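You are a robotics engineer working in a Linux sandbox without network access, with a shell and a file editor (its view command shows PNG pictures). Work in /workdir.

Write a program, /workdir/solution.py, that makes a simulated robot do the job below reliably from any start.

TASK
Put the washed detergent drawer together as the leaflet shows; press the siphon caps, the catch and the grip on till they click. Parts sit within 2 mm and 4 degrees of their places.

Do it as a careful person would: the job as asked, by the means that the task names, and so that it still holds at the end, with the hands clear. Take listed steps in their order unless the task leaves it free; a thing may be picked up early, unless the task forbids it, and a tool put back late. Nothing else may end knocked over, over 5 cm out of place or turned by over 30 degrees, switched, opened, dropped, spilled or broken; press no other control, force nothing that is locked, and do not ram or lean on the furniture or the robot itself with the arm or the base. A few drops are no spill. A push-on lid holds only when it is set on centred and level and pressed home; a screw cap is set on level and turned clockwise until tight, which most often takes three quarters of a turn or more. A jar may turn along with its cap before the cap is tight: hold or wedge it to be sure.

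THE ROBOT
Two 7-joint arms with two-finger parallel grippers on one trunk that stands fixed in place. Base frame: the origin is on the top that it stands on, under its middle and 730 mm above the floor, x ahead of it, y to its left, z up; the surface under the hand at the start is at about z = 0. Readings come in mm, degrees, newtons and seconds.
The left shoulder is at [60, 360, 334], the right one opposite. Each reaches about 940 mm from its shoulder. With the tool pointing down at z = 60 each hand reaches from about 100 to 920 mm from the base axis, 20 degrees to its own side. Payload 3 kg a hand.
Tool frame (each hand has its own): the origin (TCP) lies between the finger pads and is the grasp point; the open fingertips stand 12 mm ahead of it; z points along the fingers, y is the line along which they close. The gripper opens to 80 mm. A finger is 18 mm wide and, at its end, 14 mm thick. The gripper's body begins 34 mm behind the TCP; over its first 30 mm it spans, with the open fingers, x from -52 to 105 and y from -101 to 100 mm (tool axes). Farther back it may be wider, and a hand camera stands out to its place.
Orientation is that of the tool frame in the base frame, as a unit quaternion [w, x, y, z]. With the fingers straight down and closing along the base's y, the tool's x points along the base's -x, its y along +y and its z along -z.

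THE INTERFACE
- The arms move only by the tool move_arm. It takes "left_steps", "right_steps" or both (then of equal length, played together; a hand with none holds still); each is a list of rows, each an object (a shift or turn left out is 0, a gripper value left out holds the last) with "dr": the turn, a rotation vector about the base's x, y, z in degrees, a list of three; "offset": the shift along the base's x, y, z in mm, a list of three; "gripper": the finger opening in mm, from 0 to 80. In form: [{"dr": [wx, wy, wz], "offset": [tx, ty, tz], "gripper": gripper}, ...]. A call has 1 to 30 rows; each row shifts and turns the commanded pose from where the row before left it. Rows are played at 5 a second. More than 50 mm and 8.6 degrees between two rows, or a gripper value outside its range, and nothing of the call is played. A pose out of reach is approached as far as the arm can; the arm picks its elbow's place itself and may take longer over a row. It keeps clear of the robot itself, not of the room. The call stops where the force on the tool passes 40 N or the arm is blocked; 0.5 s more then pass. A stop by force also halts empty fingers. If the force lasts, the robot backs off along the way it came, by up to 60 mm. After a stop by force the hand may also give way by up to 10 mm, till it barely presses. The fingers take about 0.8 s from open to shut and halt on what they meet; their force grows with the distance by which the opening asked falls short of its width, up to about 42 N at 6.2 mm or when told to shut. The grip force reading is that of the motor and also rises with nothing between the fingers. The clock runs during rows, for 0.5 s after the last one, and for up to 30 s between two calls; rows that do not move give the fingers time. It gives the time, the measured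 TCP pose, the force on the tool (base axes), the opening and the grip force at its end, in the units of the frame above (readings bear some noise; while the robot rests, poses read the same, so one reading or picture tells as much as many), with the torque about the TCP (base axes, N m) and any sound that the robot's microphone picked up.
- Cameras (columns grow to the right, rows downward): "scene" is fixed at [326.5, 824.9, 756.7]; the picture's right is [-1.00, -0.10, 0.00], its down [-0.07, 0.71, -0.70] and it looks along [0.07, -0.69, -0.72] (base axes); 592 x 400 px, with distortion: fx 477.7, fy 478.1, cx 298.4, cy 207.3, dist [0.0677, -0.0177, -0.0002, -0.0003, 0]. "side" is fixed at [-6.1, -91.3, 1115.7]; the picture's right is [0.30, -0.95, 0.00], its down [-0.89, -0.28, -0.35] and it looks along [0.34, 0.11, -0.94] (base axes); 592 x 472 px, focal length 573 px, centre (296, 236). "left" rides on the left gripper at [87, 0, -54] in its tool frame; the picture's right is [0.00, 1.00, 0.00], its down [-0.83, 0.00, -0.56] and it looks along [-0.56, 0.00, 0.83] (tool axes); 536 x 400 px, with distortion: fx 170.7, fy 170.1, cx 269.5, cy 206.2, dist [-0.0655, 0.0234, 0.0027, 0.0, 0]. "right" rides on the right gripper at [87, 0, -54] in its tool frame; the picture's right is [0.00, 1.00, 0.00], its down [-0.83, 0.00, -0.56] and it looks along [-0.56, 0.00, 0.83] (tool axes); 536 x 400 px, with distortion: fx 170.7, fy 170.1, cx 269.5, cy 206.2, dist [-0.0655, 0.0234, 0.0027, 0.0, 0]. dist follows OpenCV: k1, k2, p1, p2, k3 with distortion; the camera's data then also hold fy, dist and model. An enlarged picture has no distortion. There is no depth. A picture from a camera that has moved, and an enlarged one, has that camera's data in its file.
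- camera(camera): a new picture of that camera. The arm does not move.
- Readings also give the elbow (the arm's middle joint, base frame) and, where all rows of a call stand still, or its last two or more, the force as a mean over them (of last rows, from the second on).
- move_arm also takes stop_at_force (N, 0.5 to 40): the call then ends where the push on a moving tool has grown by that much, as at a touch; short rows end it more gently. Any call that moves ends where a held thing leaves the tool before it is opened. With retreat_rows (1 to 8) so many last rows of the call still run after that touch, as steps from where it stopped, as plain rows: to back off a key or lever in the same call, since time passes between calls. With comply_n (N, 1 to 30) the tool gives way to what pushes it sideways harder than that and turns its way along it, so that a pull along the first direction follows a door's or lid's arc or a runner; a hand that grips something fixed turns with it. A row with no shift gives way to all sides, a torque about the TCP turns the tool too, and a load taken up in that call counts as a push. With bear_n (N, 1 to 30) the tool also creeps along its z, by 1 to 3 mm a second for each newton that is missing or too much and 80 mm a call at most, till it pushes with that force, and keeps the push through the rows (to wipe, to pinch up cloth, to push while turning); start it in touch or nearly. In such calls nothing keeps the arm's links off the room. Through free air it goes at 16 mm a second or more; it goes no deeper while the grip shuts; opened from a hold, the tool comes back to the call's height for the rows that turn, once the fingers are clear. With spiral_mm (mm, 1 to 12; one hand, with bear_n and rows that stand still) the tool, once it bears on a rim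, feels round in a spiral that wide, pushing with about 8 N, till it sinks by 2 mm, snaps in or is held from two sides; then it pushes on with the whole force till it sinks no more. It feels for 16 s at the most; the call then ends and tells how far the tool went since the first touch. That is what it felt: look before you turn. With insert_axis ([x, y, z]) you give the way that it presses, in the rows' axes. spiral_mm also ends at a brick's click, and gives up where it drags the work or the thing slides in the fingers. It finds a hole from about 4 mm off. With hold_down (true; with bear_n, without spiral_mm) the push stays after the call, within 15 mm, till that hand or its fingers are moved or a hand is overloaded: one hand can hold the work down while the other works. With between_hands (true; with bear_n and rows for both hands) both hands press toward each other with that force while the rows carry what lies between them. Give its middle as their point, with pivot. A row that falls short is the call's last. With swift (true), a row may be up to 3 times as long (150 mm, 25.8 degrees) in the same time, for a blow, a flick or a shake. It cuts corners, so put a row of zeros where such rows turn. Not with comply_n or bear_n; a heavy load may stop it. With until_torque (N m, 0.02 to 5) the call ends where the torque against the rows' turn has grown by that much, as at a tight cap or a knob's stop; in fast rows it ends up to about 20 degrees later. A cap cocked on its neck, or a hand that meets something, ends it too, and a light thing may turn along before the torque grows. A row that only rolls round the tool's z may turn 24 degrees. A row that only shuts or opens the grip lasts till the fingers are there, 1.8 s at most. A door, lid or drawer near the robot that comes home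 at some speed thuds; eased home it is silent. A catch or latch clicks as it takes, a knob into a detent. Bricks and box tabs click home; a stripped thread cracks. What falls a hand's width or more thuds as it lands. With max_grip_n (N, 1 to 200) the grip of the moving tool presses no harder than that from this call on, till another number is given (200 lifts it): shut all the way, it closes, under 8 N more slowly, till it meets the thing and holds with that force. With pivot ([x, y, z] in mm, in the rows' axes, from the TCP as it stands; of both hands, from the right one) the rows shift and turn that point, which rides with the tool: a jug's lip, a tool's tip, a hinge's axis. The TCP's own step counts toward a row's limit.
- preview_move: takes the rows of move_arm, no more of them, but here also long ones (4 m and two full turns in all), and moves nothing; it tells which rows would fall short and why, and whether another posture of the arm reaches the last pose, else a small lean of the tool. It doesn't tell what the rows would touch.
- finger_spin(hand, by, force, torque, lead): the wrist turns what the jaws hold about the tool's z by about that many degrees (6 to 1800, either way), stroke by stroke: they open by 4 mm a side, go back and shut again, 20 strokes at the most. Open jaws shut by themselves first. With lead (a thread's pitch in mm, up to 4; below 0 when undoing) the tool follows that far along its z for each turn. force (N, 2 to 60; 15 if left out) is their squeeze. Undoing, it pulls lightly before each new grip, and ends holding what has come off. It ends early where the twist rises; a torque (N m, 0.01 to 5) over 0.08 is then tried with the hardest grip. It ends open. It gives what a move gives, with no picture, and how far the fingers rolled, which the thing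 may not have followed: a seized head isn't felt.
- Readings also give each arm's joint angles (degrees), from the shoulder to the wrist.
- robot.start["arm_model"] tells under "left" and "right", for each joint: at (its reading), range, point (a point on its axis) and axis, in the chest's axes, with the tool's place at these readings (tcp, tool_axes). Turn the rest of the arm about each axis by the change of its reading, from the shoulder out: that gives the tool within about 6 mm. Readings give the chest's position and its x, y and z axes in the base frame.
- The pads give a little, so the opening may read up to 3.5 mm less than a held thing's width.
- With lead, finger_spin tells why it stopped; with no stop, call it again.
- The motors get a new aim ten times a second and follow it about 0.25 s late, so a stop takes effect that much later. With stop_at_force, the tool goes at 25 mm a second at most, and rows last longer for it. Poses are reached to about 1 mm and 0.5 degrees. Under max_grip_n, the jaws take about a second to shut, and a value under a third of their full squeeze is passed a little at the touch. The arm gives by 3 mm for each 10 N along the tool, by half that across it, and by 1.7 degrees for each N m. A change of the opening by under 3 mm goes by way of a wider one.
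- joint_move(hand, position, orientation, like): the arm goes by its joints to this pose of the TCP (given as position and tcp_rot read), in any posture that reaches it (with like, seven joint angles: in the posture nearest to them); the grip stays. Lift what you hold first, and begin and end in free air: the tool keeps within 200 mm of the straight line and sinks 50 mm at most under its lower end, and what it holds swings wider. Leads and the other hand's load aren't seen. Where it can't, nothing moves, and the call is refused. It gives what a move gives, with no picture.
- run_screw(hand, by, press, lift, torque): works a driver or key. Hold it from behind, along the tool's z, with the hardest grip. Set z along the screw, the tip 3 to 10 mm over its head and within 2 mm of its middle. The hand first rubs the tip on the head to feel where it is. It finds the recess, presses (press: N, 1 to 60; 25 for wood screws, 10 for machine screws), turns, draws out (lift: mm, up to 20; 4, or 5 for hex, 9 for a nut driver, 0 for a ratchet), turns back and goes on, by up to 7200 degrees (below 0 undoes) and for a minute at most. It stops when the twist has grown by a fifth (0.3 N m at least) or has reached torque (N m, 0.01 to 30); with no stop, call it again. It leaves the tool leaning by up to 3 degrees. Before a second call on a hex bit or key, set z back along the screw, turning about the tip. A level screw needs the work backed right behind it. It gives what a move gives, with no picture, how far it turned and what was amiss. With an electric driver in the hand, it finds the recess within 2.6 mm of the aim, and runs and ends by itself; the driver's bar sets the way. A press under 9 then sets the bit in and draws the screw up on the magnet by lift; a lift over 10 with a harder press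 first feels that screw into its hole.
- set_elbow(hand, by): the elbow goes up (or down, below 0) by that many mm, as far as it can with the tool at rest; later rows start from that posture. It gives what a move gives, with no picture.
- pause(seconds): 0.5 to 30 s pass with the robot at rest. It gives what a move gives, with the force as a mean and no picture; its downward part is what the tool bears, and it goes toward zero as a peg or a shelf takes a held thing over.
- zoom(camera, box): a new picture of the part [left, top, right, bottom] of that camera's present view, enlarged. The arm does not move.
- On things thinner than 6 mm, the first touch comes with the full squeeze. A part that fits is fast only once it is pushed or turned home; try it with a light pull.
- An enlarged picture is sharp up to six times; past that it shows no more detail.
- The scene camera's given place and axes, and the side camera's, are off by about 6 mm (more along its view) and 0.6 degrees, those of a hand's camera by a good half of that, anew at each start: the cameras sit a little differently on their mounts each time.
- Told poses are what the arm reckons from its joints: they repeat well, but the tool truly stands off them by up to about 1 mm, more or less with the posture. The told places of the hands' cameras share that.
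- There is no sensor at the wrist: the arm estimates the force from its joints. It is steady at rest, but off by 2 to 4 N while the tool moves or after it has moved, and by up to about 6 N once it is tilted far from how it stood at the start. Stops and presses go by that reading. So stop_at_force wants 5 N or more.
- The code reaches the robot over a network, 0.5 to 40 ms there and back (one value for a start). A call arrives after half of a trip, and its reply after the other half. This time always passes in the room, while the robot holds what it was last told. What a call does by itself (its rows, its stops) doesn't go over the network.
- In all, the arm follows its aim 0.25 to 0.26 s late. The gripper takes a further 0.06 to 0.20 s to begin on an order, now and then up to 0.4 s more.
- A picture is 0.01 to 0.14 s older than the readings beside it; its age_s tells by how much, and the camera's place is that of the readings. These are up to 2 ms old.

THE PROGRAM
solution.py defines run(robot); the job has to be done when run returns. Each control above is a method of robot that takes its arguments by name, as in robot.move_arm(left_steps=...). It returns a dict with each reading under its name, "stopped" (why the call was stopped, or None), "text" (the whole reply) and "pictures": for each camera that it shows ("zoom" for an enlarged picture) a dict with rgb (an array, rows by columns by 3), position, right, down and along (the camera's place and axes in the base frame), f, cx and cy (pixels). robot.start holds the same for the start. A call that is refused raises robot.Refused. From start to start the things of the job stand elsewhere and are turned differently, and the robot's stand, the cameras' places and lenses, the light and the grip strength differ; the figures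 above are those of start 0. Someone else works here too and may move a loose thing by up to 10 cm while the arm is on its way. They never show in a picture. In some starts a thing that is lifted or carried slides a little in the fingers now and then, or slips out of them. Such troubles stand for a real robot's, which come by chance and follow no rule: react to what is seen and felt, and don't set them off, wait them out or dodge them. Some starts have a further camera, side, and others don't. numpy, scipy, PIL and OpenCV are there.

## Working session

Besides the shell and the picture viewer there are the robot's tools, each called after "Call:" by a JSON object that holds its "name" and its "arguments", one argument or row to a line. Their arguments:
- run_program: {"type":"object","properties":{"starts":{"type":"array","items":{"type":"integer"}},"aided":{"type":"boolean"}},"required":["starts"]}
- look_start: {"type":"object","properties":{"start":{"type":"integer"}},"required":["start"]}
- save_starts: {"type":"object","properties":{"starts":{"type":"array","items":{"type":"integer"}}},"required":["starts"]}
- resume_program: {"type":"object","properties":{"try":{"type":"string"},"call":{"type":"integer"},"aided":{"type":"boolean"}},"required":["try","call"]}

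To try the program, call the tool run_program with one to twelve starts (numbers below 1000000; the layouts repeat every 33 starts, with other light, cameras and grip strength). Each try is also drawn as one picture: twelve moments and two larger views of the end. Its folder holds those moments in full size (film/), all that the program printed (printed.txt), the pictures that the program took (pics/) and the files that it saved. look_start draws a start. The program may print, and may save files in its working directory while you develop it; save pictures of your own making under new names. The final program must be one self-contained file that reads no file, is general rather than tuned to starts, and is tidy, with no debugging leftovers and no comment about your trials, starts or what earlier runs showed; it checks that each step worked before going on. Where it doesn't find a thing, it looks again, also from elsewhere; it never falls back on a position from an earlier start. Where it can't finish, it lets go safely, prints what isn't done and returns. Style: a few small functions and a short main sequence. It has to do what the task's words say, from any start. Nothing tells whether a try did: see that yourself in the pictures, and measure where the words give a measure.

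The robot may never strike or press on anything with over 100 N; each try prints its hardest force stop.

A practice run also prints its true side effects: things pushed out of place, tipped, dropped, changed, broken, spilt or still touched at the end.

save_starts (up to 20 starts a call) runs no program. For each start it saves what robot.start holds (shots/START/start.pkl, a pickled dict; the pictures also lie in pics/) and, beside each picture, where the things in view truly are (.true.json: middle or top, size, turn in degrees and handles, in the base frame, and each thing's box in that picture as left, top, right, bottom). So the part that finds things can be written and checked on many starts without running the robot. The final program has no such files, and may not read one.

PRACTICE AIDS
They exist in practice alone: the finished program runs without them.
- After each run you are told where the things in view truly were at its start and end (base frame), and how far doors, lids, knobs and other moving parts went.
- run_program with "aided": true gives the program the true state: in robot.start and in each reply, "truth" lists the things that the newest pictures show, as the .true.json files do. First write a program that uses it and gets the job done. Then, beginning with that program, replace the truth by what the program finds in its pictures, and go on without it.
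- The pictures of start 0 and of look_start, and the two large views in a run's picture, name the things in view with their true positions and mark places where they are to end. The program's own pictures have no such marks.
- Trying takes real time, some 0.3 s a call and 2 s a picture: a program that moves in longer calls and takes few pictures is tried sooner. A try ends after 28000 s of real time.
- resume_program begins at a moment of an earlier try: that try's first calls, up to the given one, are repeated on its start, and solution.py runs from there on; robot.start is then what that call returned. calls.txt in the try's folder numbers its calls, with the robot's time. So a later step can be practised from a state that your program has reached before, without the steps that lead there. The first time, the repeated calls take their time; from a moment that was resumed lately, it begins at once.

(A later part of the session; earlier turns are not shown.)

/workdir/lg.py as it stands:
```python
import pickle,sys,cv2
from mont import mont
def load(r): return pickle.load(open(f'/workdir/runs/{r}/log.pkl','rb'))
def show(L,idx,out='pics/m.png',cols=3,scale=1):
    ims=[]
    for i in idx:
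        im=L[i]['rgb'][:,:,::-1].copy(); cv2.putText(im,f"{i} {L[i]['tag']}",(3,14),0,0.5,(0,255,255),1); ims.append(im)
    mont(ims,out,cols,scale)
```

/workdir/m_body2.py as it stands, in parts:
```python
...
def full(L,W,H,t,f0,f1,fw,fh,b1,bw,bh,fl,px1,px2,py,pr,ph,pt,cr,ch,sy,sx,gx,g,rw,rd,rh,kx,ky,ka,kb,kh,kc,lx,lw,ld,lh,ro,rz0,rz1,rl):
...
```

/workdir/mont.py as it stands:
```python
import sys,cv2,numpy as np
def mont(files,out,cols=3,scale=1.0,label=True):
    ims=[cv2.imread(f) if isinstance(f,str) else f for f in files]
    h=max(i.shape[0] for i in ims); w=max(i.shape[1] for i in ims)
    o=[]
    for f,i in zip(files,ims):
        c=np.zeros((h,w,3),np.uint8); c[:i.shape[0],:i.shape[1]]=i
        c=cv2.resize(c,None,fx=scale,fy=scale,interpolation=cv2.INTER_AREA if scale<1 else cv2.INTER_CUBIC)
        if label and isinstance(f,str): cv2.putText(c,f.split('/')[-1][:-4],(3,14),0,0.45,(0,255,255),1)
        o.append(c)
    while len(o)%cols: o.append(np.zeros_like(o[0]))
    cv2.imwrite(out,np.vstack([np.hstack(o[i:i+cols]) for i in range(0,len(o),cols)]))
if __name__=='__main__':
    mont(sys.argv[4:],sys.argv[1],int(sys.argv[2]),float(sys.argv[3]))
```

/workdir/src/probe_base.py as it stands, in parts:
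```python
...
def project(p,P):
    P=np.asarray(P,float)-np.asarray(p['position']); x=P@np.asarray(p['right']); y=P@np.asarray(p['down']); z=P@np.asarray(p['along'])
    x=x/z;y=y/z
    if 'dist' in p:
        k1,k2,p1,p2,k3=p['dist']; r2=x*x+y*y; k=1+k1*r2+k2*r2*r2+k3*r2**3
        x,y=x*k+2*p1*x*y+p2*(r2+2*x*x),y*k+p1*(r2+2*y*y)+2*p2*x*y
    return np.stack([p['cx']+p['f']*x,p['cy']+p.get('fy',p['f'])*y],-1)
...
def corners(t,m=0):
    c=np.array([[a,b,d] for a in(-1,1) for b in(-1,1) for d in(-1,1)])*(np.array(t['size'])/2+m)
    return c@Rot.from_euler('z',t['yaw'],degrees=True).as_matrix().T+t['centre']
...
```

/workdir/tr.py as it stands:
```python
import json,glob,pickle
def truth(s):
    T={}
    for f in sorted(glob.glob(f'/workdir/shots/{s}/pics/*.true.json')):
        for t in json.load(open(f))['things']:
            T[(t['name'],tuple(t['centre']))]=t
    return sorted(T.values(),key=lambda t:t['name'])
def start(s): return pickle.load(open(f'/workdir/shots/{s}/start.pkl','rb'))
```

View /workdir/pics/m.png

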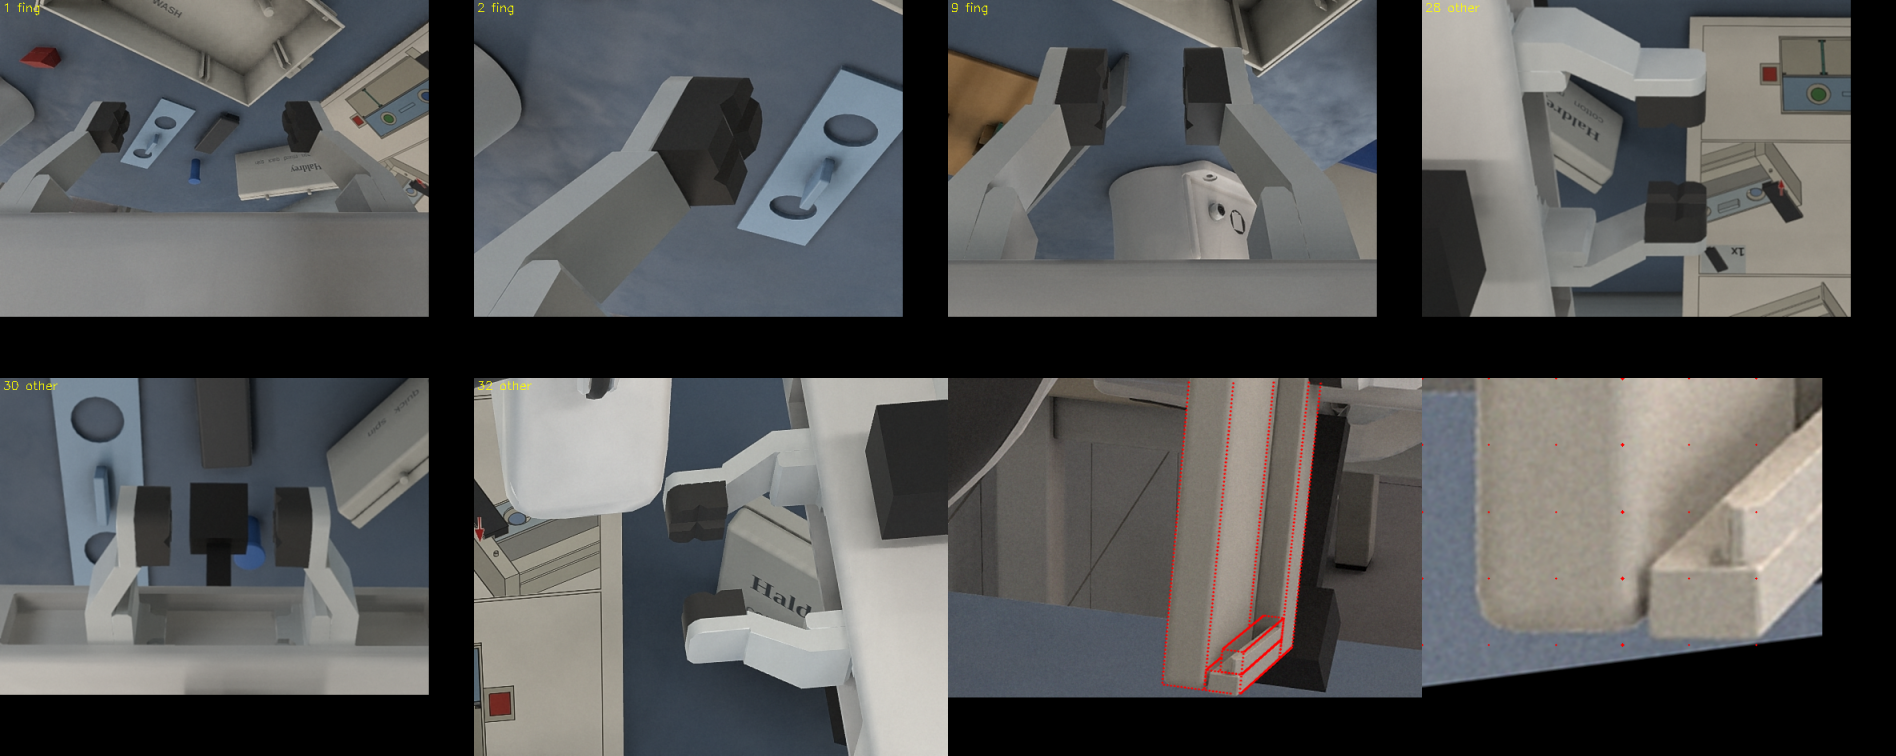

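```bash
cd /workdir
cat > src/a_geometry.py <<'E'
"""Puts the detergent drawer together. Lengths are in mm, angles in degrees, poses are 4 x 4 matrices."""
from dataclasses import dataclass, field
from itertools import product

import cv2
import numpy as np
from numpy.linalg import inv, norm
from scipy.spatial import ConvexHull
from scipy.spatial.transform import Rotation

X, Y, Z = range(3)
SIDES = (-1, 1)


class Failed(Exception):
    """A step did not work."""


# ---------------------------------------------------------------- geometry

def turn(axis, angle):
    """Turn about a coordinate axis; the angle may be an array."""
    a = np.radians(angle)
    pose = np.tile(np.eye(4), np.shape(a) + (1, 1))
    i, j = (axis + 1) % 3, (axis + 2) % 3
    pose[..., i, i] = pose[..., j, j] = np.cos(a)
    pose[..., j, i], pose[..., i, j] = np.sin(a), -np.sin(a)
    return pose


def shift(x=0, y=0, z=0):
    pose = np.eye(4)
    pose[:3, 3] = x, y, z
    return pose


def carry(pose, points):
    return np.asarray(points) @ pose[:3, :3].T + pose[:3, 3]


def nudged(pose, step):
    """The pose shifted by step[:3] and turned about its own origin by the rotation vector step[3:]."""
    out = shift(*step[:3]) @ pose
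    out[:3, :3] = Rotation.from_rotvec(step[3:], degrees=True).as_matrix() @ pose[:3, :3]
    return out


def step_between(a, b):
    """The step that nudges pose a into pose b."""
    spin = Rotation.from_matrix(b[..., :3, :3] @ a[..., :3, :3].swapaxes(-1, -2)).as_rotvec(degrees=True)
    return np.concatenate([b[..., :3, 3] - a[..., :3, 3], spin], -1)


def block(xs, ys, zs, margin=0):
    """A box with a rounded margin, for clearance checks: middle, half sizes, margin."""
    spans = np.array([xs, ys, zs], float)
    return [*spans.mean(1), *np.ptp(spans, axis=1) / 2, margin]


def ball(x, y, z, radius):
    return [x, y, z, 0, 0, 0, radius]


def placed(pose, blocks):
    """Blocks at one pose or at many: each row holds middle, half sizes, margin and axes."""
    blocks = np.asarray(blocks, float)
    out = np.empty(pose.shape[:-2] + (len(blocks), 16))
    out[..., :3] = blocks[:, :3] @ pose[..., :3, :3].swapaxes(-1, -2) + pose[..., None, :3, 3]
    out[..., 3:7] = blocks[:, 3:]
    out[..., 7:] = pose[..., :3, :3].swapaxes(-1, -2).reshape(pose.shape[:-2] + (1, 9))
    return out


def axes_of(blocks):
    return blocks[..., 7:].reshape(blocks.shape[:-1] + (3, 3))


def gap(movers, others, enough=30):
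    """For each set of placed blocks in movers, its distance from the others (separating axes), up to enough."""
    def extent(blocks):
        return (abs(axes_of(blocks)) * blocks[..., 3:6, None]).sum(-2) + blocks[..., 6:7]

    def outward(blocks, points):
        local = np.einsum('nij,nj->ni', axes_of(blocks), points - blocks[:, :3])
        return (local - local.clip(-blocks[:, 3:6], blocks[:, 3:6]))[:, None] @ axes_of(blocks)

    room = extent(movers)[:, :, None] + extent(others)[..., None, :, :] + enough
    n, i, j = np.nonzero((abs(movers[:, :, None, :3] - others[..., None, :, :3]) < room).all(-1))
    a, b = movers[n, i], others[n, j] if others.ndim == 3 else others[j]
    crossed = np.cross(axes_of(a)[:, :, None], axes_of(b)[:, None]).reshape(-1, 9, 3)
    ways = np.concatenate([axes_of(a), axes_of(b), crossed, outward(a, b[:, :3]), outward(b, a[:, :3])], 1) + 1e-9
    ways /= norm(ways, axis=2, keepdims=True)
    apart = abs(ways @ (a - b)[:, :3, None])
    for c in (a, b):
        apart -= abs(ways @ axes_of(c).swapaxes(1, 2)) @ c[:, 3:6, None] + c[:, 6, None, None]
    out = np.full(len(movers), float(enough))
    np.minimum.at(out, n, apart[..., 0].max(1, initial=-np.inf))
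    return out


def screened(points, eye, blocks):
    """Which points the placed blocks hide from the eye."""
    round_ = blocks[:, 3:6].sum(1) == 0
    balls, boxes, rays = blocks[round_], blocks[~round_], points - eye
    along = (rays @ (balls[:, :3] - eye).T / (rays ** 2).sum(1)[:, None]).clip(0, 1)
    by_ball = norm(eye + along[..., None] * rays[:, None] - balls[:, :3], axis=2) < balls[:, 6]
    start = np.einsum('bij,bj->bi', axes_of(boxes), eye - boxes[:, :3])
    slope = (rays @ axes_of(boxes).reshape(-1, 3).T).reshape(len(rays), len(boxes), 3) + 1e-9
    middle, half = -start / slope, boxes[:, 3:6] / abs(slope)
    enter, leave = (middle - half).max(2), (middle + half).min(2)
    return by_ball.any(1) | ((enter > 0) & (enter < np.minimum(leave, 0.999))).any(1)


def box(xs, ys, zs):
    return np.array(list(product(xs, ys, zs)), float)


def rod(x, y, radius, zs, top_radius=None):
    angles = np.radians(np.arange(0, 360, 15))
    return np.array([[x + r * np.cos(a), y + r * np.sin(a), z]
                     for z, r in zip(zs, (radius, top_radius or radius)) for a in angles])


def guides(x, ys, zs):
    """The two pointed ribs of a slot."""
    profile = [(-1.8, zs[0]), (1.8, zs[0]), (-1.8, zs[1] - 4), (1.8, zs[1] - 4), (-0.3, zs[1]), (0.3, zs[1])]
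    return [np.array([[x + 4.2 * side + u, y, z] for y in ys for u, z in profile]) for side in SIDES]


class Shape:
    """A union of convex solids, each given by its corners."""

    def __init__(self, *solids):
        self.corners = np.vstack(solids)
        self.bounds = box(*zip(self.corners.min(0), self.corners.max(0)))
        self.middle, self.size = self.bounds.mean(0), np.ptp(self.bounds, axis=0)
        self.blocks = np.array([block(*zip(s.min(0), s.max(0))) for s in solids])
        self.planes, marks, spacing = [], [], np.clip(self.size.max() / 60, 1, 3)
        for solid in solids:
            hull = ConvexHull(solid)
            self.planes.append(np.unique(hull.equations.round(6), axis=0))
            for i, k in np.argwhere(hull.neighbors > np.arange(len(hull.neighbors))[:, None]):
                faces = hull.equations[[i, hull.neighbors[i, k]], :3]
                if faces[0] @ faces[1] < 0.9999:
                    a, b = solid[np.delete(hull.simplices[i], k)]
                    count = max(1, int(norm(b - a) / spacing))
                    marks += [[a + (b - a) * (t + 0.5) / count, (b - a) / norm(b - a), *faces] for t in range(count)]
        self.marks = np.array(marks)

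    def covers(self, points, eye, beyond=False):
        """Which points the shape hides from the eye; with beyond, also those that it lies behind."""
        out = np.zeros(len(points), bool)
        for planes in self.planes:
            slope = (points - eye) @ planes[:, :3].T + 1e-9
            t = -(planes[:, :3] @ eye + planes[:, 3] + 0.02) / slope
            out |= np.where(slope < 0, t, 0).max(1) < np.where(slope > 0, t, 9).min(1).clip(None, 9 if beyond else 1)
        return out

    def edges(self, eye):
        """Points on the edges that show from the eye, and the edges' directions there."""
        points, ways, first, second = self.marks.swapaxes(0, 1)
        a, b = ((eye - points) * first).sum(1) > 0, ((eye - points) * second).sum(1) > 0
        shown = (a != b) | (a & ((first * second).sum(1) < 0.9))
        shown[shown] = ~self.covers(points[shown], eye)
        return points[shown], ways[shown]


E
cat > src/c_arm.py <<'E'
# ---------------------------------------------------------------- the arms' kinematics and outline

LINKS = [(Z, (0, 0, 0)), (Y, (0, 0, 0)), (Z, (0, 0, 0)), (Y, (82.5, 0, 316)),
         (Z, (-82.5, 0, 384)), (Y, (0, 0, 0)), (Z, (-88, 0, 207))]
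LINK_BALLS = [
    [ball(0, -25, -75, 58), ball(0, -62, 0, 66)],
    [ball(0, 62, 0, 66), ball(0, 25, 75, 58), ball(0, 0, 140, 58), ball(0, 0, 195, 56)],
    [ball(10, 5, 245, 55), ball(50, 30, 285, 54), ball(82.5, 55, 316, 57)],
    [ball(0, -55, 0, 57), ball(-45, -28, 42, 54), ball(-82.5, 0, 100, 56)],
    [ball(0, 0, -228, 56), ball(0, 32, -170, 44), ball(0, 62, -115, 36), ball(0, 72, -60, 40), ball(0, 75, 0, 54)],
    [ball(0, -5, 0, 52), ball(-88, 0, -36, 47), ball(-88, 0, 20, 48), ball(-88, 0, 75, 47)]]
FOOT = [block((-140, 20), (-78, 78), (-334, -322), 14), ball(0, 0, -300, 76), ball(-70, 0, -295, 80),
        ball(-10, 0, -245, 70), ball(0, 0, -195, 58), ball(0, 0, -150, 58), ball(0, 0, -115, 58)]
MAST = [ball(0, 0, 22, 54), block((-80, 62), (-24, 24), (40, 98))] + [
    ball(-0.17 * h, 0, 98 + h, 24) for h in range(15, 700, 30)]
EASY_POSTURE = np.array([0, -10, 0, 135, 0, 55, -30])
DOWN = turn(Y, 180)


def finger_blocks(opening):
    half = opening / 2
    return [block((-width, width), (side * (half + inner), side * (half + outer)), zs)
            for width, inner, outer, zs in ((9, 0, 14, (-6, 12)), (10, 6, 21, (-18, -6)), (10.5, 4, 27, (-34, -18)))
            for side in SIDES]


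PALM = [block((-20, 20), (-101, 101), (-60, -34), 3), block((-31, 31), (-103, 103), (-130, -55), 3),
        block((-52, -20), (-20, 20), (-85, -42), 3), block((72, 105), (-14, 14), (-78, -42), 3),
        block((30, 90), (-7, 7), (-105, -72), 3)]


def link_poses(shoulder, joints):
    """The poses of the seven links for each row of joint angles; the last is the tool's."""
    pose, poses = shoulder, []
    for (axis, offset), angle in zip(LINKS, np.asarray(joints, float).T):
        pose = pose @ shift(*offset) @ turn(axis, angle)
        poses.append(pose)
    return poses


def postures(shoulder, limits, tool):
    """Joint angles within the limits that give the tool this pose, with the last joint sampled."""
    last, wrist_side, shoulder_side = np.array(list(product(np.arange(*limits[6], 4), SIDES, SIDES))).T
    wrist = inv(shoulder) @ tool @ turn(Z, -last) @ inv(shift(*LINKS[6][1]))
    back = inv(wrist)[:, :3, 3]
    upper, fore = np.array(LINKS[3][1]), np.array(LINKS[4][1])
    with np.errstate(invalid='ignore'):
        bend = np.arccos(((back ** 2).sum(1) - upper @ upper - fore @ fore) / (2 * norm(upper) * norm(fore)))
        elbow = np.degrees(bend + np.arctan2(upper[X], upper[Z]) - np.arctan2(fore[X], fore[Z]))
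        plain = -(turn(Y, -elbow)[:, :3, :3] @ upper + fore)
        roll = 90 + wrist_side * np.degrees(np.arccos(-back[:, Y] / plain[:, X]))
    pitch = np.degrees(np.arctan2(plain[:, X] * np.cos(np.radians(roll)), plain[:, Z])
                       - np.arctan2(back[:, X], back[:, Z]))
    rest = wrist @ turn(Y, -pitch) @ turn(Z, -roll) @ turn(Y, -elbow)
    first = np.degrees([np.arctan2(shoulder_side * rest[:, Y, Z], shoulder_side * rest[:, X, Z]),
                        shoulder_side * np.arccos(rest[:, Z, Z].clip(-1, 1)),
                        np.arctan2(shoulder_side * rest[:, Z, Y], -shoulder_side * rest[:, Z, X])])
    joints = np.column_stack([(np.column_stack([*first, elbow, roll, pitch]) + 180) % 360 - 180, last])
    return joints[slack(limits, joints) >= 0]


def slack(limits, joints):
    return np.minimum(joints - limits[:, 0], limits[:, 1] - joints).min(-1)


def follow(shoulder, joints, tool):
    """The postures that these turn into when the tool goes to a pose nearby."""
    for _ in range(4):
        links = link_poses(shoulder, joints)
        axes = np.stack([link[:, :3, axis] for link, (axis, _) in zip(links, LINKS)], 1)
        levers = np.stack([(links[-1] - link)[:, :3, 3] for link in links], 1)
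        effect = np.concatenate([np.radians(np.cross(axes, levers)), axes], 2)
        error = step_between(links[-1], tool)[..., None]
        joints = joints + (effect @ np.linalg.solve(effect.swapaxes(1, 2) @ effect + 1e-3 * np.eye(6), error))[..., 0]
    return joints


E
cat > t_arm.py <<'E'
exec(open('src/a_geometry.py').read()+open('src/c_arm.py').read())
from tr import *; from geo import project; from mont import mont; from lg import load
def draw(p,B,sc=1.5):
    im=cv2.resize(p['rgb'][:,:,::-1],None,fx=sc,fy=sc,interpolation=cv2.INTER_CUBIC)
    H,W=p['rgb'].shape[:2]; u,v=np.meshgrid(np.arange(0,W,2.),np.arange(0,H,2.)); K=np.array([[p['f'],0,p['cx']],[0,p.get('fy',p['f']),p['cy']],[0,0,1]])
    n=cv2.undistortPoints(np.stack([u,v],-1).reshape(-1,1,2)+1,K,p.get('dist',np.zeros(5)))[:,0]
    P=p['position']+3000*(n[:,:1]*p['right']+n[:,1:]*p['down']+p['along'])
    m=np.concatenate([screened(c,p['position'],B) for c in np.array_split(P,10)]).reshape(u.shape).astype(np.uint8)
    cs,_=cv2.findContours(cv2.resize(m,im.shape[1::-1]),cv2.RETR_LIST,cv2.CHAIN_APPROX_NONE); cv2.drawContours(im,cs,-1,(0,0,255),1); return im
def robot_blocks(st):
    B=[placed(np.eye(4),MAST)]
    for h,sg in(('left',-1),('right',1)):
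        sh=shift(60,-360*sg,334); q=np.array(st[h+'_joint angles'])*[sg,1,sg,1,sg,1,sg]; L=link_poses(sh,q)
        B+=[placed(sh,FOOT)]+[placed(l,b) for l,b in zip(L,LINK_BALLS+[PALM+finger_blocks(st[h+'_grip_width'])])]
    return np.vstack(B)
if __name__=='__main__':
    print({tuple(start(s)['chest position']) for s in range(33)})
    st=start(0); sh=shift(60,-360,334); lim=np.array(st['arm_model']['right']['range']); T=link_poses(sh,st['arm_model']['right']['at'])[-1]; print(T.round(3))
    Q=postures(sh,lim,T); print(len(Q),abs(step_between(link_poses(sh,Q)[-1],T)).max()); T2=shift(0,0,50)@T; print(np.median(abs(step_between(link_poses(sh,follow(sh,Q,T2))[-1],T2))))
    ims=[]
    for s,c in((13,'side'),(26,'scene'),(24,'scene')):
        st=start(s); im=draw(st['pictures'][c],robot_blocks(st),1.1); r=[t for t in truth(s) if t['name']=='short divider'][0]['centre']
        for dx in (300,400,500):
            for dy in (300,400,500,-1000,-1100,-1200):
                cv2.circle(im,tuple((project(st['pictures'][c],[r[0]+dx,r[1]+dy,0])*1.1).astype(int)),2,(0,255,255),-1)
        ims.append(im)
    L=load('004_start9'); ims+=[draw(L[i],robot_blocks(L[i]['state']),1.1) for i in(3,5)]
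    L=load('007_start9'); ims+=[draw(L[i],robot_blocks(L[i]['state']),1.1) for i in(13,)]
    mont(ims,'pics/m.png',3)
E
python3 t_arm.py
```

```text
{(0.2, -0.1, 334.0), (-0.0, -0.3, 334.0), (0.1, -0.1, 334.1), (0.1, 0.0, 334.0), (0.0, -0.0, 333.9), (-0.1, -0.0, 334.0), (-0.1, -0.1, 334.2), (0.0, 0.1, 334.1), (-0.1, 0.1, 333.8), (0.1, 0.1, 334.0), (0.1, -0.0, 333.9), (-0.1, 0.0, 333.9), (-0.0, 0.1, 333.9), (-0.1, 0.1, 334.0), (-0.1, -0.2, 334.0), (0.0, 0.2, 334.0), (-0.0, -0.1, 334.0), (-0.1, -0.1, 334.0), (-0.1, 0.1, 333.9), (-0.0, -0.0, 333.8)}
[[  -1.       0.      -0.     517.652]
 [   0.       1.       0.    -249.206]
 [   0.       0.      -1.     321.998]
 [   0.       0.       0.       1.   ]]
52 6.252776074688882e-13
5.246988621365745e-09
```

View /workdir/pics/m.png

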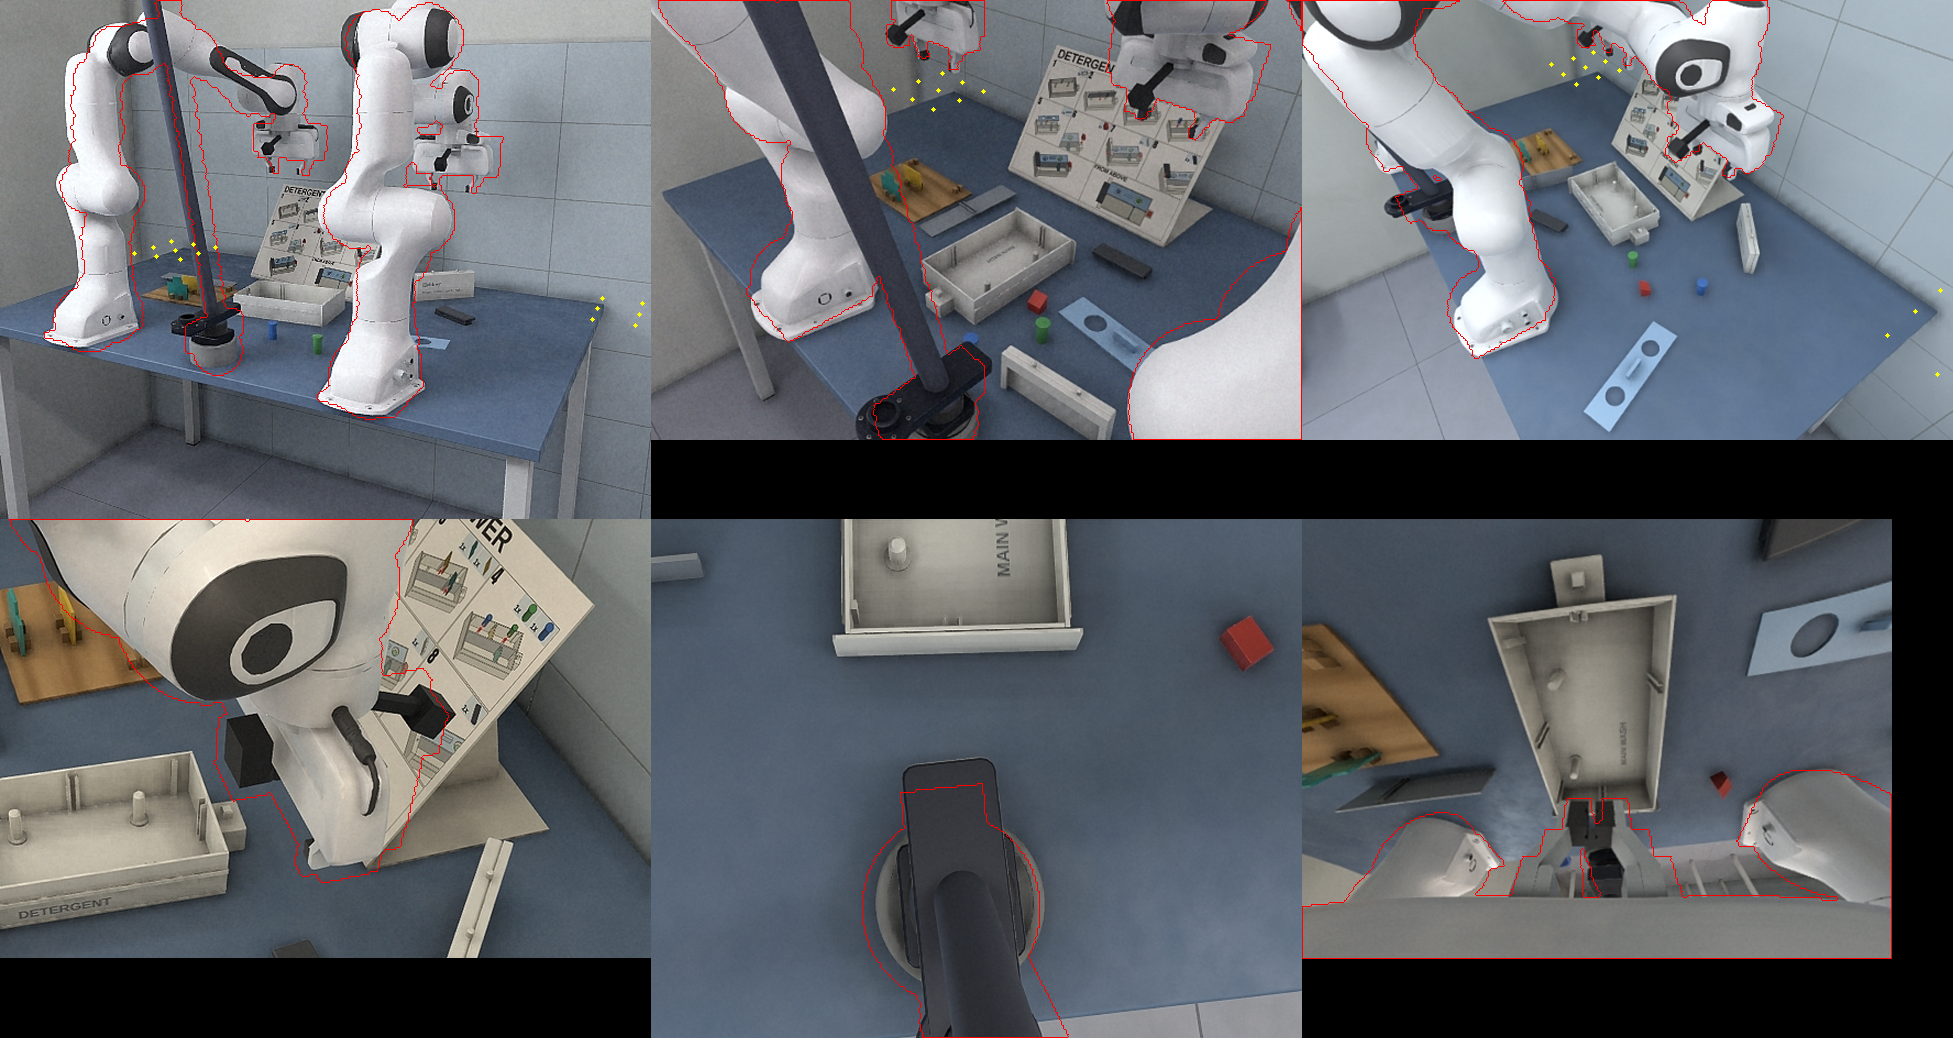

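```bash
cd /workdir; sed -i 's/block((-80, 62), (-24, 24), (40, 98))/block((-100, 72), (-26, 26), (40, 98))/; s/ball(-0.17 \* h, 0, 98 + h, 24)/ball(-0.2 * h, 0, 98 + h, 24)/' src/c_arm.py
python3 - <<'E'
from lg import *; import numpy as np
from scipy.spatial.transform import Rotation as Rot
np.set_printoptions(suppress=True,precision=2)
for r,idx in(('007_start9',(0,1,5,8,11,14,19)),('005_start12',(0,5,20))):
  L=load(r)
  for i in idx:
    p=L[i];h=p['cam'];q=p['state'][h+'_tcp_rot'];R=Rot.from_quat([*q[1:],q[0]]).as_matrix()
    print(h,R.T@(p['position']-p['state'][h+'_position']),Rot.from_matrix(R.T@np.stack([p['right'],p['down'],p['along']],1)).as_euler('zyx',degrees=True))
E
cat > src/b_parts.py <<'E'
# ---------------------------------------------------------------- the things of the job

@dataclass(eq=False)
class Thing:
    """Each shape stands on z = 0 and is turned as it sits in the drawer, whose x runs from front to rear."""
    name: str
    colour: str
    shape: Shape
    seat: tuple = None                              # its place in the drawer body
    pinches: list = field(default_factory=list)     # where it can be held: point, closing direction, width
    alike: tuple = (0,)                             # turns about z that leave it the same
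    clicks: bool = False


def body_shape():
    solids = [box((-117, 117), (-67, 67), (0, 4)), box((-123.3, -121), (-77.9, 77.9), (0, 55)),
              box((120, 152), (-19.7, 19.7), (0, 29.4)),
              np.vstack([box((132.1, 141.9), (-4.9, 4.9), (29.4, 38.5)), box((133, 141), (-4, 4), (40,))])]
    solids += guides(0, (61.2, 67), (4, 51)) + guides(50, (-67, -61.2), (4, 51))
    for s in SIDES:
        solids += [box((-120, 120), (67.1 * s, 70 * s), (0, 55)), box((117.1 * s, 120 * s), (-67, 67), (0, 55)),
                   box((-113.5, 113.5), (70 * s, 73.3 * s), (26, 31.7)), box((98 * s, 104 * s), (63, 67), (4, 51)),
                   rod(60 * s, 37, 9.7, (4, 7.2)), rod(60 * s, 37, 5.5, (7.2, 38.2)),
                   rod(60 * s, 37, 5.5, (38.2, 40.2), 3.6)]
        solids += [rib[:, [Y, X, Z]] for rib in guides(3, (111.2 * s, 117 * s), (4, 51))]
    return Shape(*solids)


def panel_shape():
    solids = [np.vstack([box((-11, 1.6), (-83, 83), (0, 71.8)), box((-10, 1.2), (-84, 84), (0, 73))]),
              box((2, 11), (-84, 84), (54.5, 73))]
    for s in SIDES:
        solids += [box((2, 11), (78.6 * s, 84 * s), (0, 54.5)), box((6.5, 11), (72.4 * s, 78.6 * s), (2, 54.5)),
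                   rod(-0.8, 35 * s, 3, (73, 80))]
    return Shape(*solids)


def siphon_cap(colour, x):
    pinches = [((0, 0, 28), turn(Z, a)[:3, X], 19) for a in range(0, 180, 30)]
    return Thing(colour + ' siphon cap', colour, Shape(rod(0, 0, 9.5, (0, 36.2)), rod(0, 0, 12, (36.2, 40))),
                 (x, 37, 7), pinches, tuple(range(0, 360, 15)), clicks=True)


ALONG, ACROSS, UP = np.eye(3)
BODY = Thing('drawer body', 'white', body_shape())
LEAFLET = Thing('leaflet', 'white', Shape(box((-210, 210), (-1, 1), (0, 327))))
RACK = Thing('rack', 'wood', Shape(box((-82, 82), (-110, 110), (0, 6)), *[
    box((x + 2.8 * s, x + 11.8 * s), (y * t - 6, y * t + 6), (6, 20))
    for x, y in ((-60, 14), (0, 14), (60, 85)) for s in SIDES for t in SIDES]))
LONG = Thing('long divider', 'grey',
             Shape(box((-116.6, 116.6), (-2, 2), (0, 51)), *guides(0, (2, 7), (0, 47)), *guides(50, (-7, -2), (0, 47))),
             (0, 3, 4), [((x, 0, 42), ACROSS, 4) for x in (-100, -75, -48, -22, 25, 75, 100)]
             + [((x, 0, 25.5), UP, 51) for x in (-100, -75, -50, -25, 25, 75, 100)])
SHORT = Thing('short divider', 'yellow', Shape(box((-30.5, 30.5), (-2, 2), (0, 46.7))),
              (0, 36, 4), [((0, 0, 40), ACROSS, 4)], (0, 180))
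GATE = Thing('liquid gate', 'teal', Shape(box((-33.5, 33.5), (-2, 2), (0, 44)), box((-14, 14), (-2, 2), (44, 62))),
             (50, -33, 4), [((0, 0, 54), ACROSS, 4)], (0, 180))
COVER = Thing('filling cover', 'pale',
              Shape(box((-116.6, 116.6), (-30.5, 30.5), (0, 3)), box((-21.7, 21.7), (-3.7, 3.7), (3, 22)),
                    rod(-60, 0, 19.1, (3, 3.05)), rod(60, 0, 19.1, (3, 3.05))),
              (0, 36, 51), [((0, 0, 17), ACROSS, 8)], (0, 180))
CATCH = Thing('release catch', 'red',
              Shape(np.vstack([box((-11, 11), (-13, 13), (0, 16)), box((-11,), (-13, 13), (29.7,))])),
              (137, 0, 30), [((0, 0, 17), ACROSS, 26), ((0, 0, 15), ALONG, 22)], clicks=True)
PANEL = Thing('front panel', 'white', panel_shape(),
              (-126, 0, 0.5), [((0, y, 67), ALONG, 22) for y in (-60, -20, 0, 20, 60)])
GRIP = Thing('pull grip', 'black',
             Shape(box((-18.2, 18.2), (-54.8, 54.8), (10.5, 15.7)), box((-3.2, 18.3), (-54.8, 54.8), (0, 10.5))),
             (-134.3, 0, 73.5), [((0, y, 15), ALONG, 37) for y in (-35, 0, 35)], clicks=True)
STEPS = [LONG, SHORT, GATE, siphon_cap('blue', -60), siphon_cap('green', 60), COVER, CATCH, PANEL, GRIP]


E
cat > src/d_motion.py <<'E'
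# ---------------------------------------------------------------- moving the arms

class Bench:
    """The robot, and where everything is believed to be."""

    def __init__(self, robot):
        self.robot, self.readings = robot, dict(robot.start)
        self.arms = [Arm(self, 'left'), Arm(self, 'right')]
        self.poses = {}
        self.room = [block((-900, 1500), (-1500, 1500), (-100, 0))]

    def call(self, control, **arguments):
        reply = getattr(self.robot, control)(**arguments)
        self.readings.update(reply)
        return reply

    def obstacles(self, *but):
        things = [placed(pose, thing.shape.blocks) for thing, pose in self.poses.items() if thing not in but]
        return np.vstack([placed(np.eye(4), self.room)] + things)


class Arm:
    REST = np.array([0, -30, 0, 120, 0, 90, 0.])

    def __init__(self, bench, name):
        self.bench, self.name = bench, name
        model = bench.readings['arm_model'][name]
        self.signs = np.where(np.arange(7) % 2, 1, np.sign(model['axis'][0][Z]))
        self.limits = np.sort(np.array(model['range']) * self.signs[:, None])
        self.shoulder = shift(*np.add(bench.readings['chest position'], model['point'][0]))
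        self.lens = bench.readings['pictures'][name]
        self.told_mount = inv(self.tool) @ camera_pose(self.lens)
        self.mount = self.told_mount
        self.load, self.hold = None, None           # what is held, and its pose in the tool frame

    def read(self, what):
        return np.array(self.bench.readings[f'{self.name}_{what}'])

    @property
    def other(self):
        return next(arm for arm in self.bench.arms if arm is not self)

    @property
    def joints(self):
        return self.read('joint angles') * self.signs

    @property
    def opening(self):
        return float(self.read('grip_width'))

    @property
    def tool(self):
        pose = shift(*self.read('position'))
        pose[:3, :3] = Rotation.from_quat(np.roll(self.read('tcp_rot'), -1)).as_matrix()
        return pose

    def hand(self, tools, opening=None, load=None):
        """The blocks of the hand at these poses, with a load (thing, pose in the tool frame) or what it holds now."""
        blocks = [placed(tools, PALM + finger_blocks(self.opening if opening is None else opening))]
        thing, hold = load or (self.load, self.hold)
        if thing:
            blocks.append(placed(tools @ hold, thing.shape.blocks))
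        return np.concatenate(blocks, -2)

    def outline(self):
        links = link_poses(self.shoulder, self.joints)
        return np.vstack([placed(self.shoulder, FOOT), *map(placed, links, LINK_BALLS), self.hand(links[-1])])

    def clearance(self, joints, obstacles, **hand):
        """For each posture, the arm's distance from the obstacles and from the robot itself."""
        links = link_poses(self.shoulder, joints)
        limbs = [*map(placed, links, LINK_BALLS), self.hand(links[-1], **hand)]
        foot = placed(np.tile(self.shoulder, (len(joints), 1, 1)), FOOT)
        own = gap(np.concatenate(limbs[4:], 1), np.concatenate([foot, limbs[0], limbs[1][:, :2]], 1))
        limbs = np.concatenate(limbs[2:], 1)
        others = gap(limbs, np.vstack([self.other.outline(), placed(np.eye(4), MAST)]))
        return gap(limbs, obstacles), np.minimum(own, others)

    def strain(self, joints):
        """How awkward each posture is, and how far from the present one."""
        return (norm((joints - EASY_POSTURE) * [0.5, 0.3, 1, 0.3, 1, 0.3, 0.2], axis=-1) / 100
                + norm(joints - self.joints, axis=-1) / 300 + 5 / (1 + slack(self.limits, joints).clip(0)))

    def reach(self, stroke, obstacles, **hand):
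        """The cost and posture at the stroke's first pose from which the tool best goes through the others."""
        joints = postures(self.shoulder, self.limits, stroke[-1])
        cost = np.zeros(len(joints))
        for tool in reversed(stroke):
            if not len(joints):
                break
            joints = follow(self.shoulder, joints, tool)
            free, own = self.clearance(joints, obstacles, **hand)
            missed = abs(link_poses(self.shoulder, joints)[-1] - tool).max((1, 2))
            good = (free > 0.5) & (own > 5) & (slack(self.limits, joints) > 2) & (missed < 0.5)
            joints, cost = joints[good], np.maximum(cost, self.strain(joints) + (30 - own) ** 2 / 100)[good]
        return (cost.min(), joints[cost.argmin()]) if len(joints) else (np.inf, None)

    def route(self, goal):
        """Postures that lead to the goal by clear straight moves of the joints."""
        obstacles, ends, random = self.bench.obstacles(), np.array([self.joints, goal]), np.random.default_rng(0)
        at_ends = np.array(self.clearance(ends, obstacles))

        def clear(joints):
            need = at_ends[..., None] - 2 + 0.4 * norm(joints - ends[:, None], axis=2)
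            return (np.array(self.clearance(joints, obstacles)) > need.min(1).clip(None, 20)).all(0)

        vias = ends[0] + random.uniform(-0.1, 1.1, (150, 1)).clip(0, 1) * (ends[1] - ends[0])
        vias += random.uniform(0, 1, (150, 1)) * ((self.REST - vias) * random.uniform(0, 1, (150, 7))
                                                  + random.normal(0, 20, (150, 7)))
        nodes = np.vstack([ends, vias[clear(vias) & (slack(self.limits, vias) > 5)]])
        lengths = norm(nodes[:, None] - nodes, axis=2) + 40
        for _ in range(300):
            towards, path = dijkstra(lengths, indices=1, return_predecessors=True)[1], [0]
            while towards[path[-1]] >= 0:
                a, b = path[-1], towards[path[-1]]
                if not clear(np.linspace(nodes[a], nodes[b], int(lengths[a, b] / 3))).all():
                    lengths[a, b] = lengths[b, a] = np.inf
                    break
                path.append(b)
            if path[-1] == 1:
                return nodes[path[1:]]
        raise Failed(f'the {self.name} arm has no clear way')

    def go(self, goal):
        """Moves through free air into a posture."""
        if abs(goal - self.joints).max() < 1:
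            return
        for joints in self.route(goal):
            tool = link_poses(self.shoulder, joints)[-1]
            try:
                reply = self.bench.call('joint_move', hand=self.name, position=tool[:3, 3].tolist(),
                                        orientation=np.roll(Rotation.from_matrix(tool[:3, :3]).as_quat(), 1).tolist(),
                                        like=(joints * self.signs).tolist())
            except self.bench.robot.Refused as why:
                raise Failed(f'the {self.name} arm could not move: {why}') from why
            if reply['stopped']:
                raise Failed(reply['stopped'])

    def rows(self, goal, pace):
        step = step_between(self.tool, goal)
        count = int(np.clip(np.ceil(max(norm(step[:3]) / pace, norm(step[3:]) / 8)), 1, 28))
        return [{'offset': (step[:3] / count).tolist(), 'dr': (step[3:] / count).tolist()}] * count

    def play(self, rows, **options):
        return self.bench.call('move_arm', **{self.name + '_steps': rows}, **options)

    def slide(self, goal, pace=20, **options):
        """Moves the tool straight to a pose."""
        return self.play(self.rows(goal, pace), **options)

    def open(self, width):
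        return self.play([{'gripper': float(np.clip(width, 0, 80))}])

    def picture(self, points=None):
        """A view from the hand's camera, enlarged to the given points if there are any."""
        if points is None:
            return View(self, self.bench.robot.camera(camera=self.name)['pictures'][self.name])
        size = np.array(self.lens['rgb'].shape[1::-1])
        pixels = project(self.lens, carry(inv(self.tool @ self.mount), points))
        low = (pixels.min(0) - 10).clip(0, size - 30)
        high = (pixels.max(0) + 10).clip(low + 30, size)
        reply = self.bench.robot.zoom(camera=self.name, box=[int(v) for v in (*low, *high)])
        return View(self, reply['pictures']['zoom'])

    def viewpoints(self, points, preference=lambda sight: 0):
        """Costs and postures from which the camera sees the points, best first."""
        middle, obstacles, found = points.mean(0), self.bench.obstacles(), []
        near = max(190, 1.5 * norm(points - middle, axis=1).max())
        screens = np.vstack([obstacles, placed(np.eye(4), MAST), placed(self.shoulder, FOOT), self.other.outline()])
        screens = screens[(abs(screens[:, :3] - middle) > np.ptp(points, axis=0) / 2).any(1)]
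        for yaw, (far, lean) in product(range(0, 360, 30), ((1, 0), (1.1, -15), (1.5, -15), (1.3, 20), (2, 0))):
            tool = turn(Z, yaw) @ DOWN @ turn(Y, lean)
            camera = tool @ self.mount
            eye = middle - near * far * camera[:3, Z]
            hidden = screened((points + middle) / 2, eye, screens).mean()
            joints = postures(self.shoulder, self.limits, shift(*eye - camera[:3, 3]) @ tool)[::3]
            found += zip(self.strain(joints) + 2 * far + 6 * hidden + preference(camera[:3, Z]), joints)
        found.sort(key=lambda option: option[0])
        for first in range(0, len(found), 50):
            batch = found[first:first + 50]
            free = np.minimum(*self.clearance(np.array([joints for _, joints in batch]), obstacles))
            yield from (option for option, distance in zip(batch, free) if distance > 25)


E
cat > src/e_vision.py <<'E'
# ---------------------------------------------------------------- seeing

def camera_pose(picture):
    pose = shift(*picture['position'])
    pose[:3, :3] = Rotation.from_matrix(np.column_stack([picture[k] for k in ('right', 'down', 'along')])).as_matrix()
    return pose


def project(picture, points):
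    """Pixels of points given in the camera's frame."""
    flat = points[..., :2] / points[..., 2:].clip(1, None)
    if 'dist' in picture:
        k1, k2, p1, p2, k3 = picture['dist']
        r2 = (flat ** 2).sum(-1, keepdims=True).clip(None, 6)
        flat = flat * (1 + r2 * (k1 + r2 * (k2 + r2 * k3)) + 2 * flat.clip(-3, 3) @ [[p2], [p1]]) + r2 * [p2, p1]
    return flat * [picture['f'], picture.get('fy', picture['f'])] + [picture['cx'] - 0.5, picture['cy'] - 0.5]


class View:
    def __init__(self, arm, picture):
        self.arm, self.picture = arm, picture
        self.tool = camera_pose(picture) @ inv(arm.told_mount)


E
sed -i 's/^from scipy.spatial import ConvexHull/from scipy.sparse.csgraph import dijkstra\nfrom scipy.spatial import ConvexHull/' src/a_geometry.py
cat > src/x_collect.py <<'E'
import pickle,time
NAMES={'detergent drawer body':BODY,'leaflet':LEAFLET,'long divider':LONG,'short divider':SHORT,'liquid gate':GATE,'filling cover':COVER,'front panel':PANEL,'pull grip':GRIP,'release catch':CATCH}
def true_poses(truth):
    out={}; caps=[STEPS[3],STEPS[4]]
    for t in truth:
        th=NAMES.get(t['name']) or caps.pop(0)
        tilt=-35.9 if th is LEAFLET else (90 if t['tilt']>45 else 0)
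        out[th]=shift(*t['centre'])@turn(Z,t['yaw'])@turn(X,tilt)@shift(*-th.shape.middle)
    if SHORT in out: out[RACK]=shift(*out[SHORT][:2,3])
    return out
def run(robot):
    b=Bench(robot); b.poses=true_poses(robot.start['truth']); rx,ry=b.poses[RACK][:2,3]; log=[]
    b.room+=[block((rx+400,rx+600),(-1500,1500),(0,1500)),block((-900,1500),(ry+370,ry+600),(0,1500))]
    def keep(v,tag): log.append(dict(v.picture,cam=v.arm.name,tag=tag,state={k:x for k,x in b.readings.items() if k.startswith(('left','right'))}))
    def go(arm,q):
        t=time.time()
        try: arm.go(q)
        except Failed as e: print('FAIL',q.round(),e); return False
        if abs(arm.joints-q).max()>8: print('drift',q.round(),arm.joints.round())
        return True
    t0=time.time()
    for arm in b.arms: arm.slide(shift(-40,0,60)@arm.tool,40)
    for arm in b.arms[::-1]: go(arm,arm.REST)
    for arm in b.arms:
        s=1 if arm.name=='left' else -1
        for x,y,yaw in((330,330,0),(560,330,165),(400,60,40)) if s>0 else ((330,480,0),(560,380,165),(400,140,40)):
            tool=turn(Z,-s*yaw if yaw<90 else 180-s*(yaw-180))@DOWN@turn(Y,15); tool=shift(*np.array([x,s*y,480])-(tool@arm.mount)[:3,3])@tool
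            c,q=arm.reach([tool],b.obstacles())
            if q is None: print('no survey',x,y); continue
            if go(arm,q): keep(arm.picture(),'survey')
        for th in [BODY]+[t for t in STEPS if (b.poses[t][1,3]>0)==(s>0)]:
            pts=carry(b.poses[th],th.shape.bounds); seen=[]
            for k in range(3 if th is BODY else 2):
                for n,(c,q) in enumerate(arm.viewpoints(pts,lambda d:sum(8*max(0,d@e-0.7) for e in seen))):
                    if n>2: break
                    if go(arm,q): keep(arm.picture(pts),th.name); seen.append((arm.tool@arm.mount)[:3,2]); break
                else: print('no view',th.name)
        go(arm,arm.REST)
    print('time',round(time.time()-t0),round(time.process_time()))
    pickle.dump((log,robot.start),open('log.pkl','wb'))
E
cat src/[a-e]_*.py src/x_collect.py > solution.py
cat > fake.py <<'E'
import pickle,numpy as np,time,sys
from tr import *
ns={}; exec(open('solution.py').read(),ns)
class R:
    class Refused(Exception): pass
    def __init__(s,n): s.start=start(n); s.start['truth']=truth(n); s.n=0
    def joint_move(s,hand,position,orientation,like): s.n+=1; return {'stopped':None,hand+'_position':position,hand+'_tcp_rot':orientation,hand+'_joint angles':like}
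    def move_arm(s,**k): return {'stopped':None}
    def camera(s,camera): return s.start
    def zoom(s,camera,box): return {'pictures':{'zoom':s.start['pictures'][camera]}}
for n in map(int,sys.argv[1:]):
    r=R(n); ns['run'](r); print(n,r.n)
E
python3 fake.py 17 24; rm log.pkl
```

```text
right [ 85.92  -0.28 -53.62] [ 89.94 -34.12   0.05]
right [ 85.87  -0.19 -53.72] [ 89.93 -34.1    0.04]
right [ 86.61  -0.85 -53.66] [ 90.   -34.15  -0.15]
right [ 87.18   0.38 -53.6 ] [ 90.   -34.29  -0.02]
right [ 87.03   0.9  -53.18] [ 90.07 -34.27   0.16]
left [ 86.43   0.75 -54.32] [ 90.02 -34.2   -0.16]
left [ 87.43   0.3  -53.91] [ 89.99 -34.08  -0.05]
right [ 86.68  -0.45 -53.58] [ 89.87 -34.16   0.1 ]
right [ 87.33   0.13 -53.48] [ 89.95 -34.03  -0.06]
right [ 86.83  -0.45 -53.74] [ 89.98 -34.18   0.17]
time 3 4
17 34
time 5 8
24 37
```

```bash
cd /workdir; python3 - <<'E'
s=open('src/x_collect.py').read()
s=s.replace("    print('time',","""    if abs(ry-325)<1 and abs(b.poses[BODY][0,3]-278)<2:
        arm=b.arms[1]; go(arm,arm.reach([shift(350,-100,200)@DOWN],b.obstacles())[1]); out=[]
        def rd(tag):
            p0=arm.tool[:3,3]; v=arm.picture(); out.append(f"{tag} t={b.readings['t']} read {p0} cam {(v.picture['position']+v.tool[:3,:3]@[-87,0,54]).round(1)} rot {step_between(DOWN,v.tool)[3:].round(2)} F {arm.read('ft_force')}")
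        rd('go'); rd('again'); b.call('pause',seconds=1); rd('pause'); b.call('pause',seconds=2); rd('pause')
        for d in ([.3,0,0],[.3,0,0],[.3,0,0],[-.5,0,0],[0,.5,0],[0,.5,0],[0,0,0],[0,0,-10],[0,0,0],[0,0,-20],[0,0,0],[0,0,30],[0,0,0]):
            arm.play([{'offset':d}]); rd(str(d))
        for d in (.2,.2,-.2): arm.play([{'dr':[0,0,d]}]); rd('yaw %s'%d)
        open('steps.txt','w').write('\\n'.join(out))
    print('time',""")
open('src/x_collect.py','w').write(s)
E
cat src/[a-e]_*.py src/x_collect.py > solution.py
```

```text
(no output)
```

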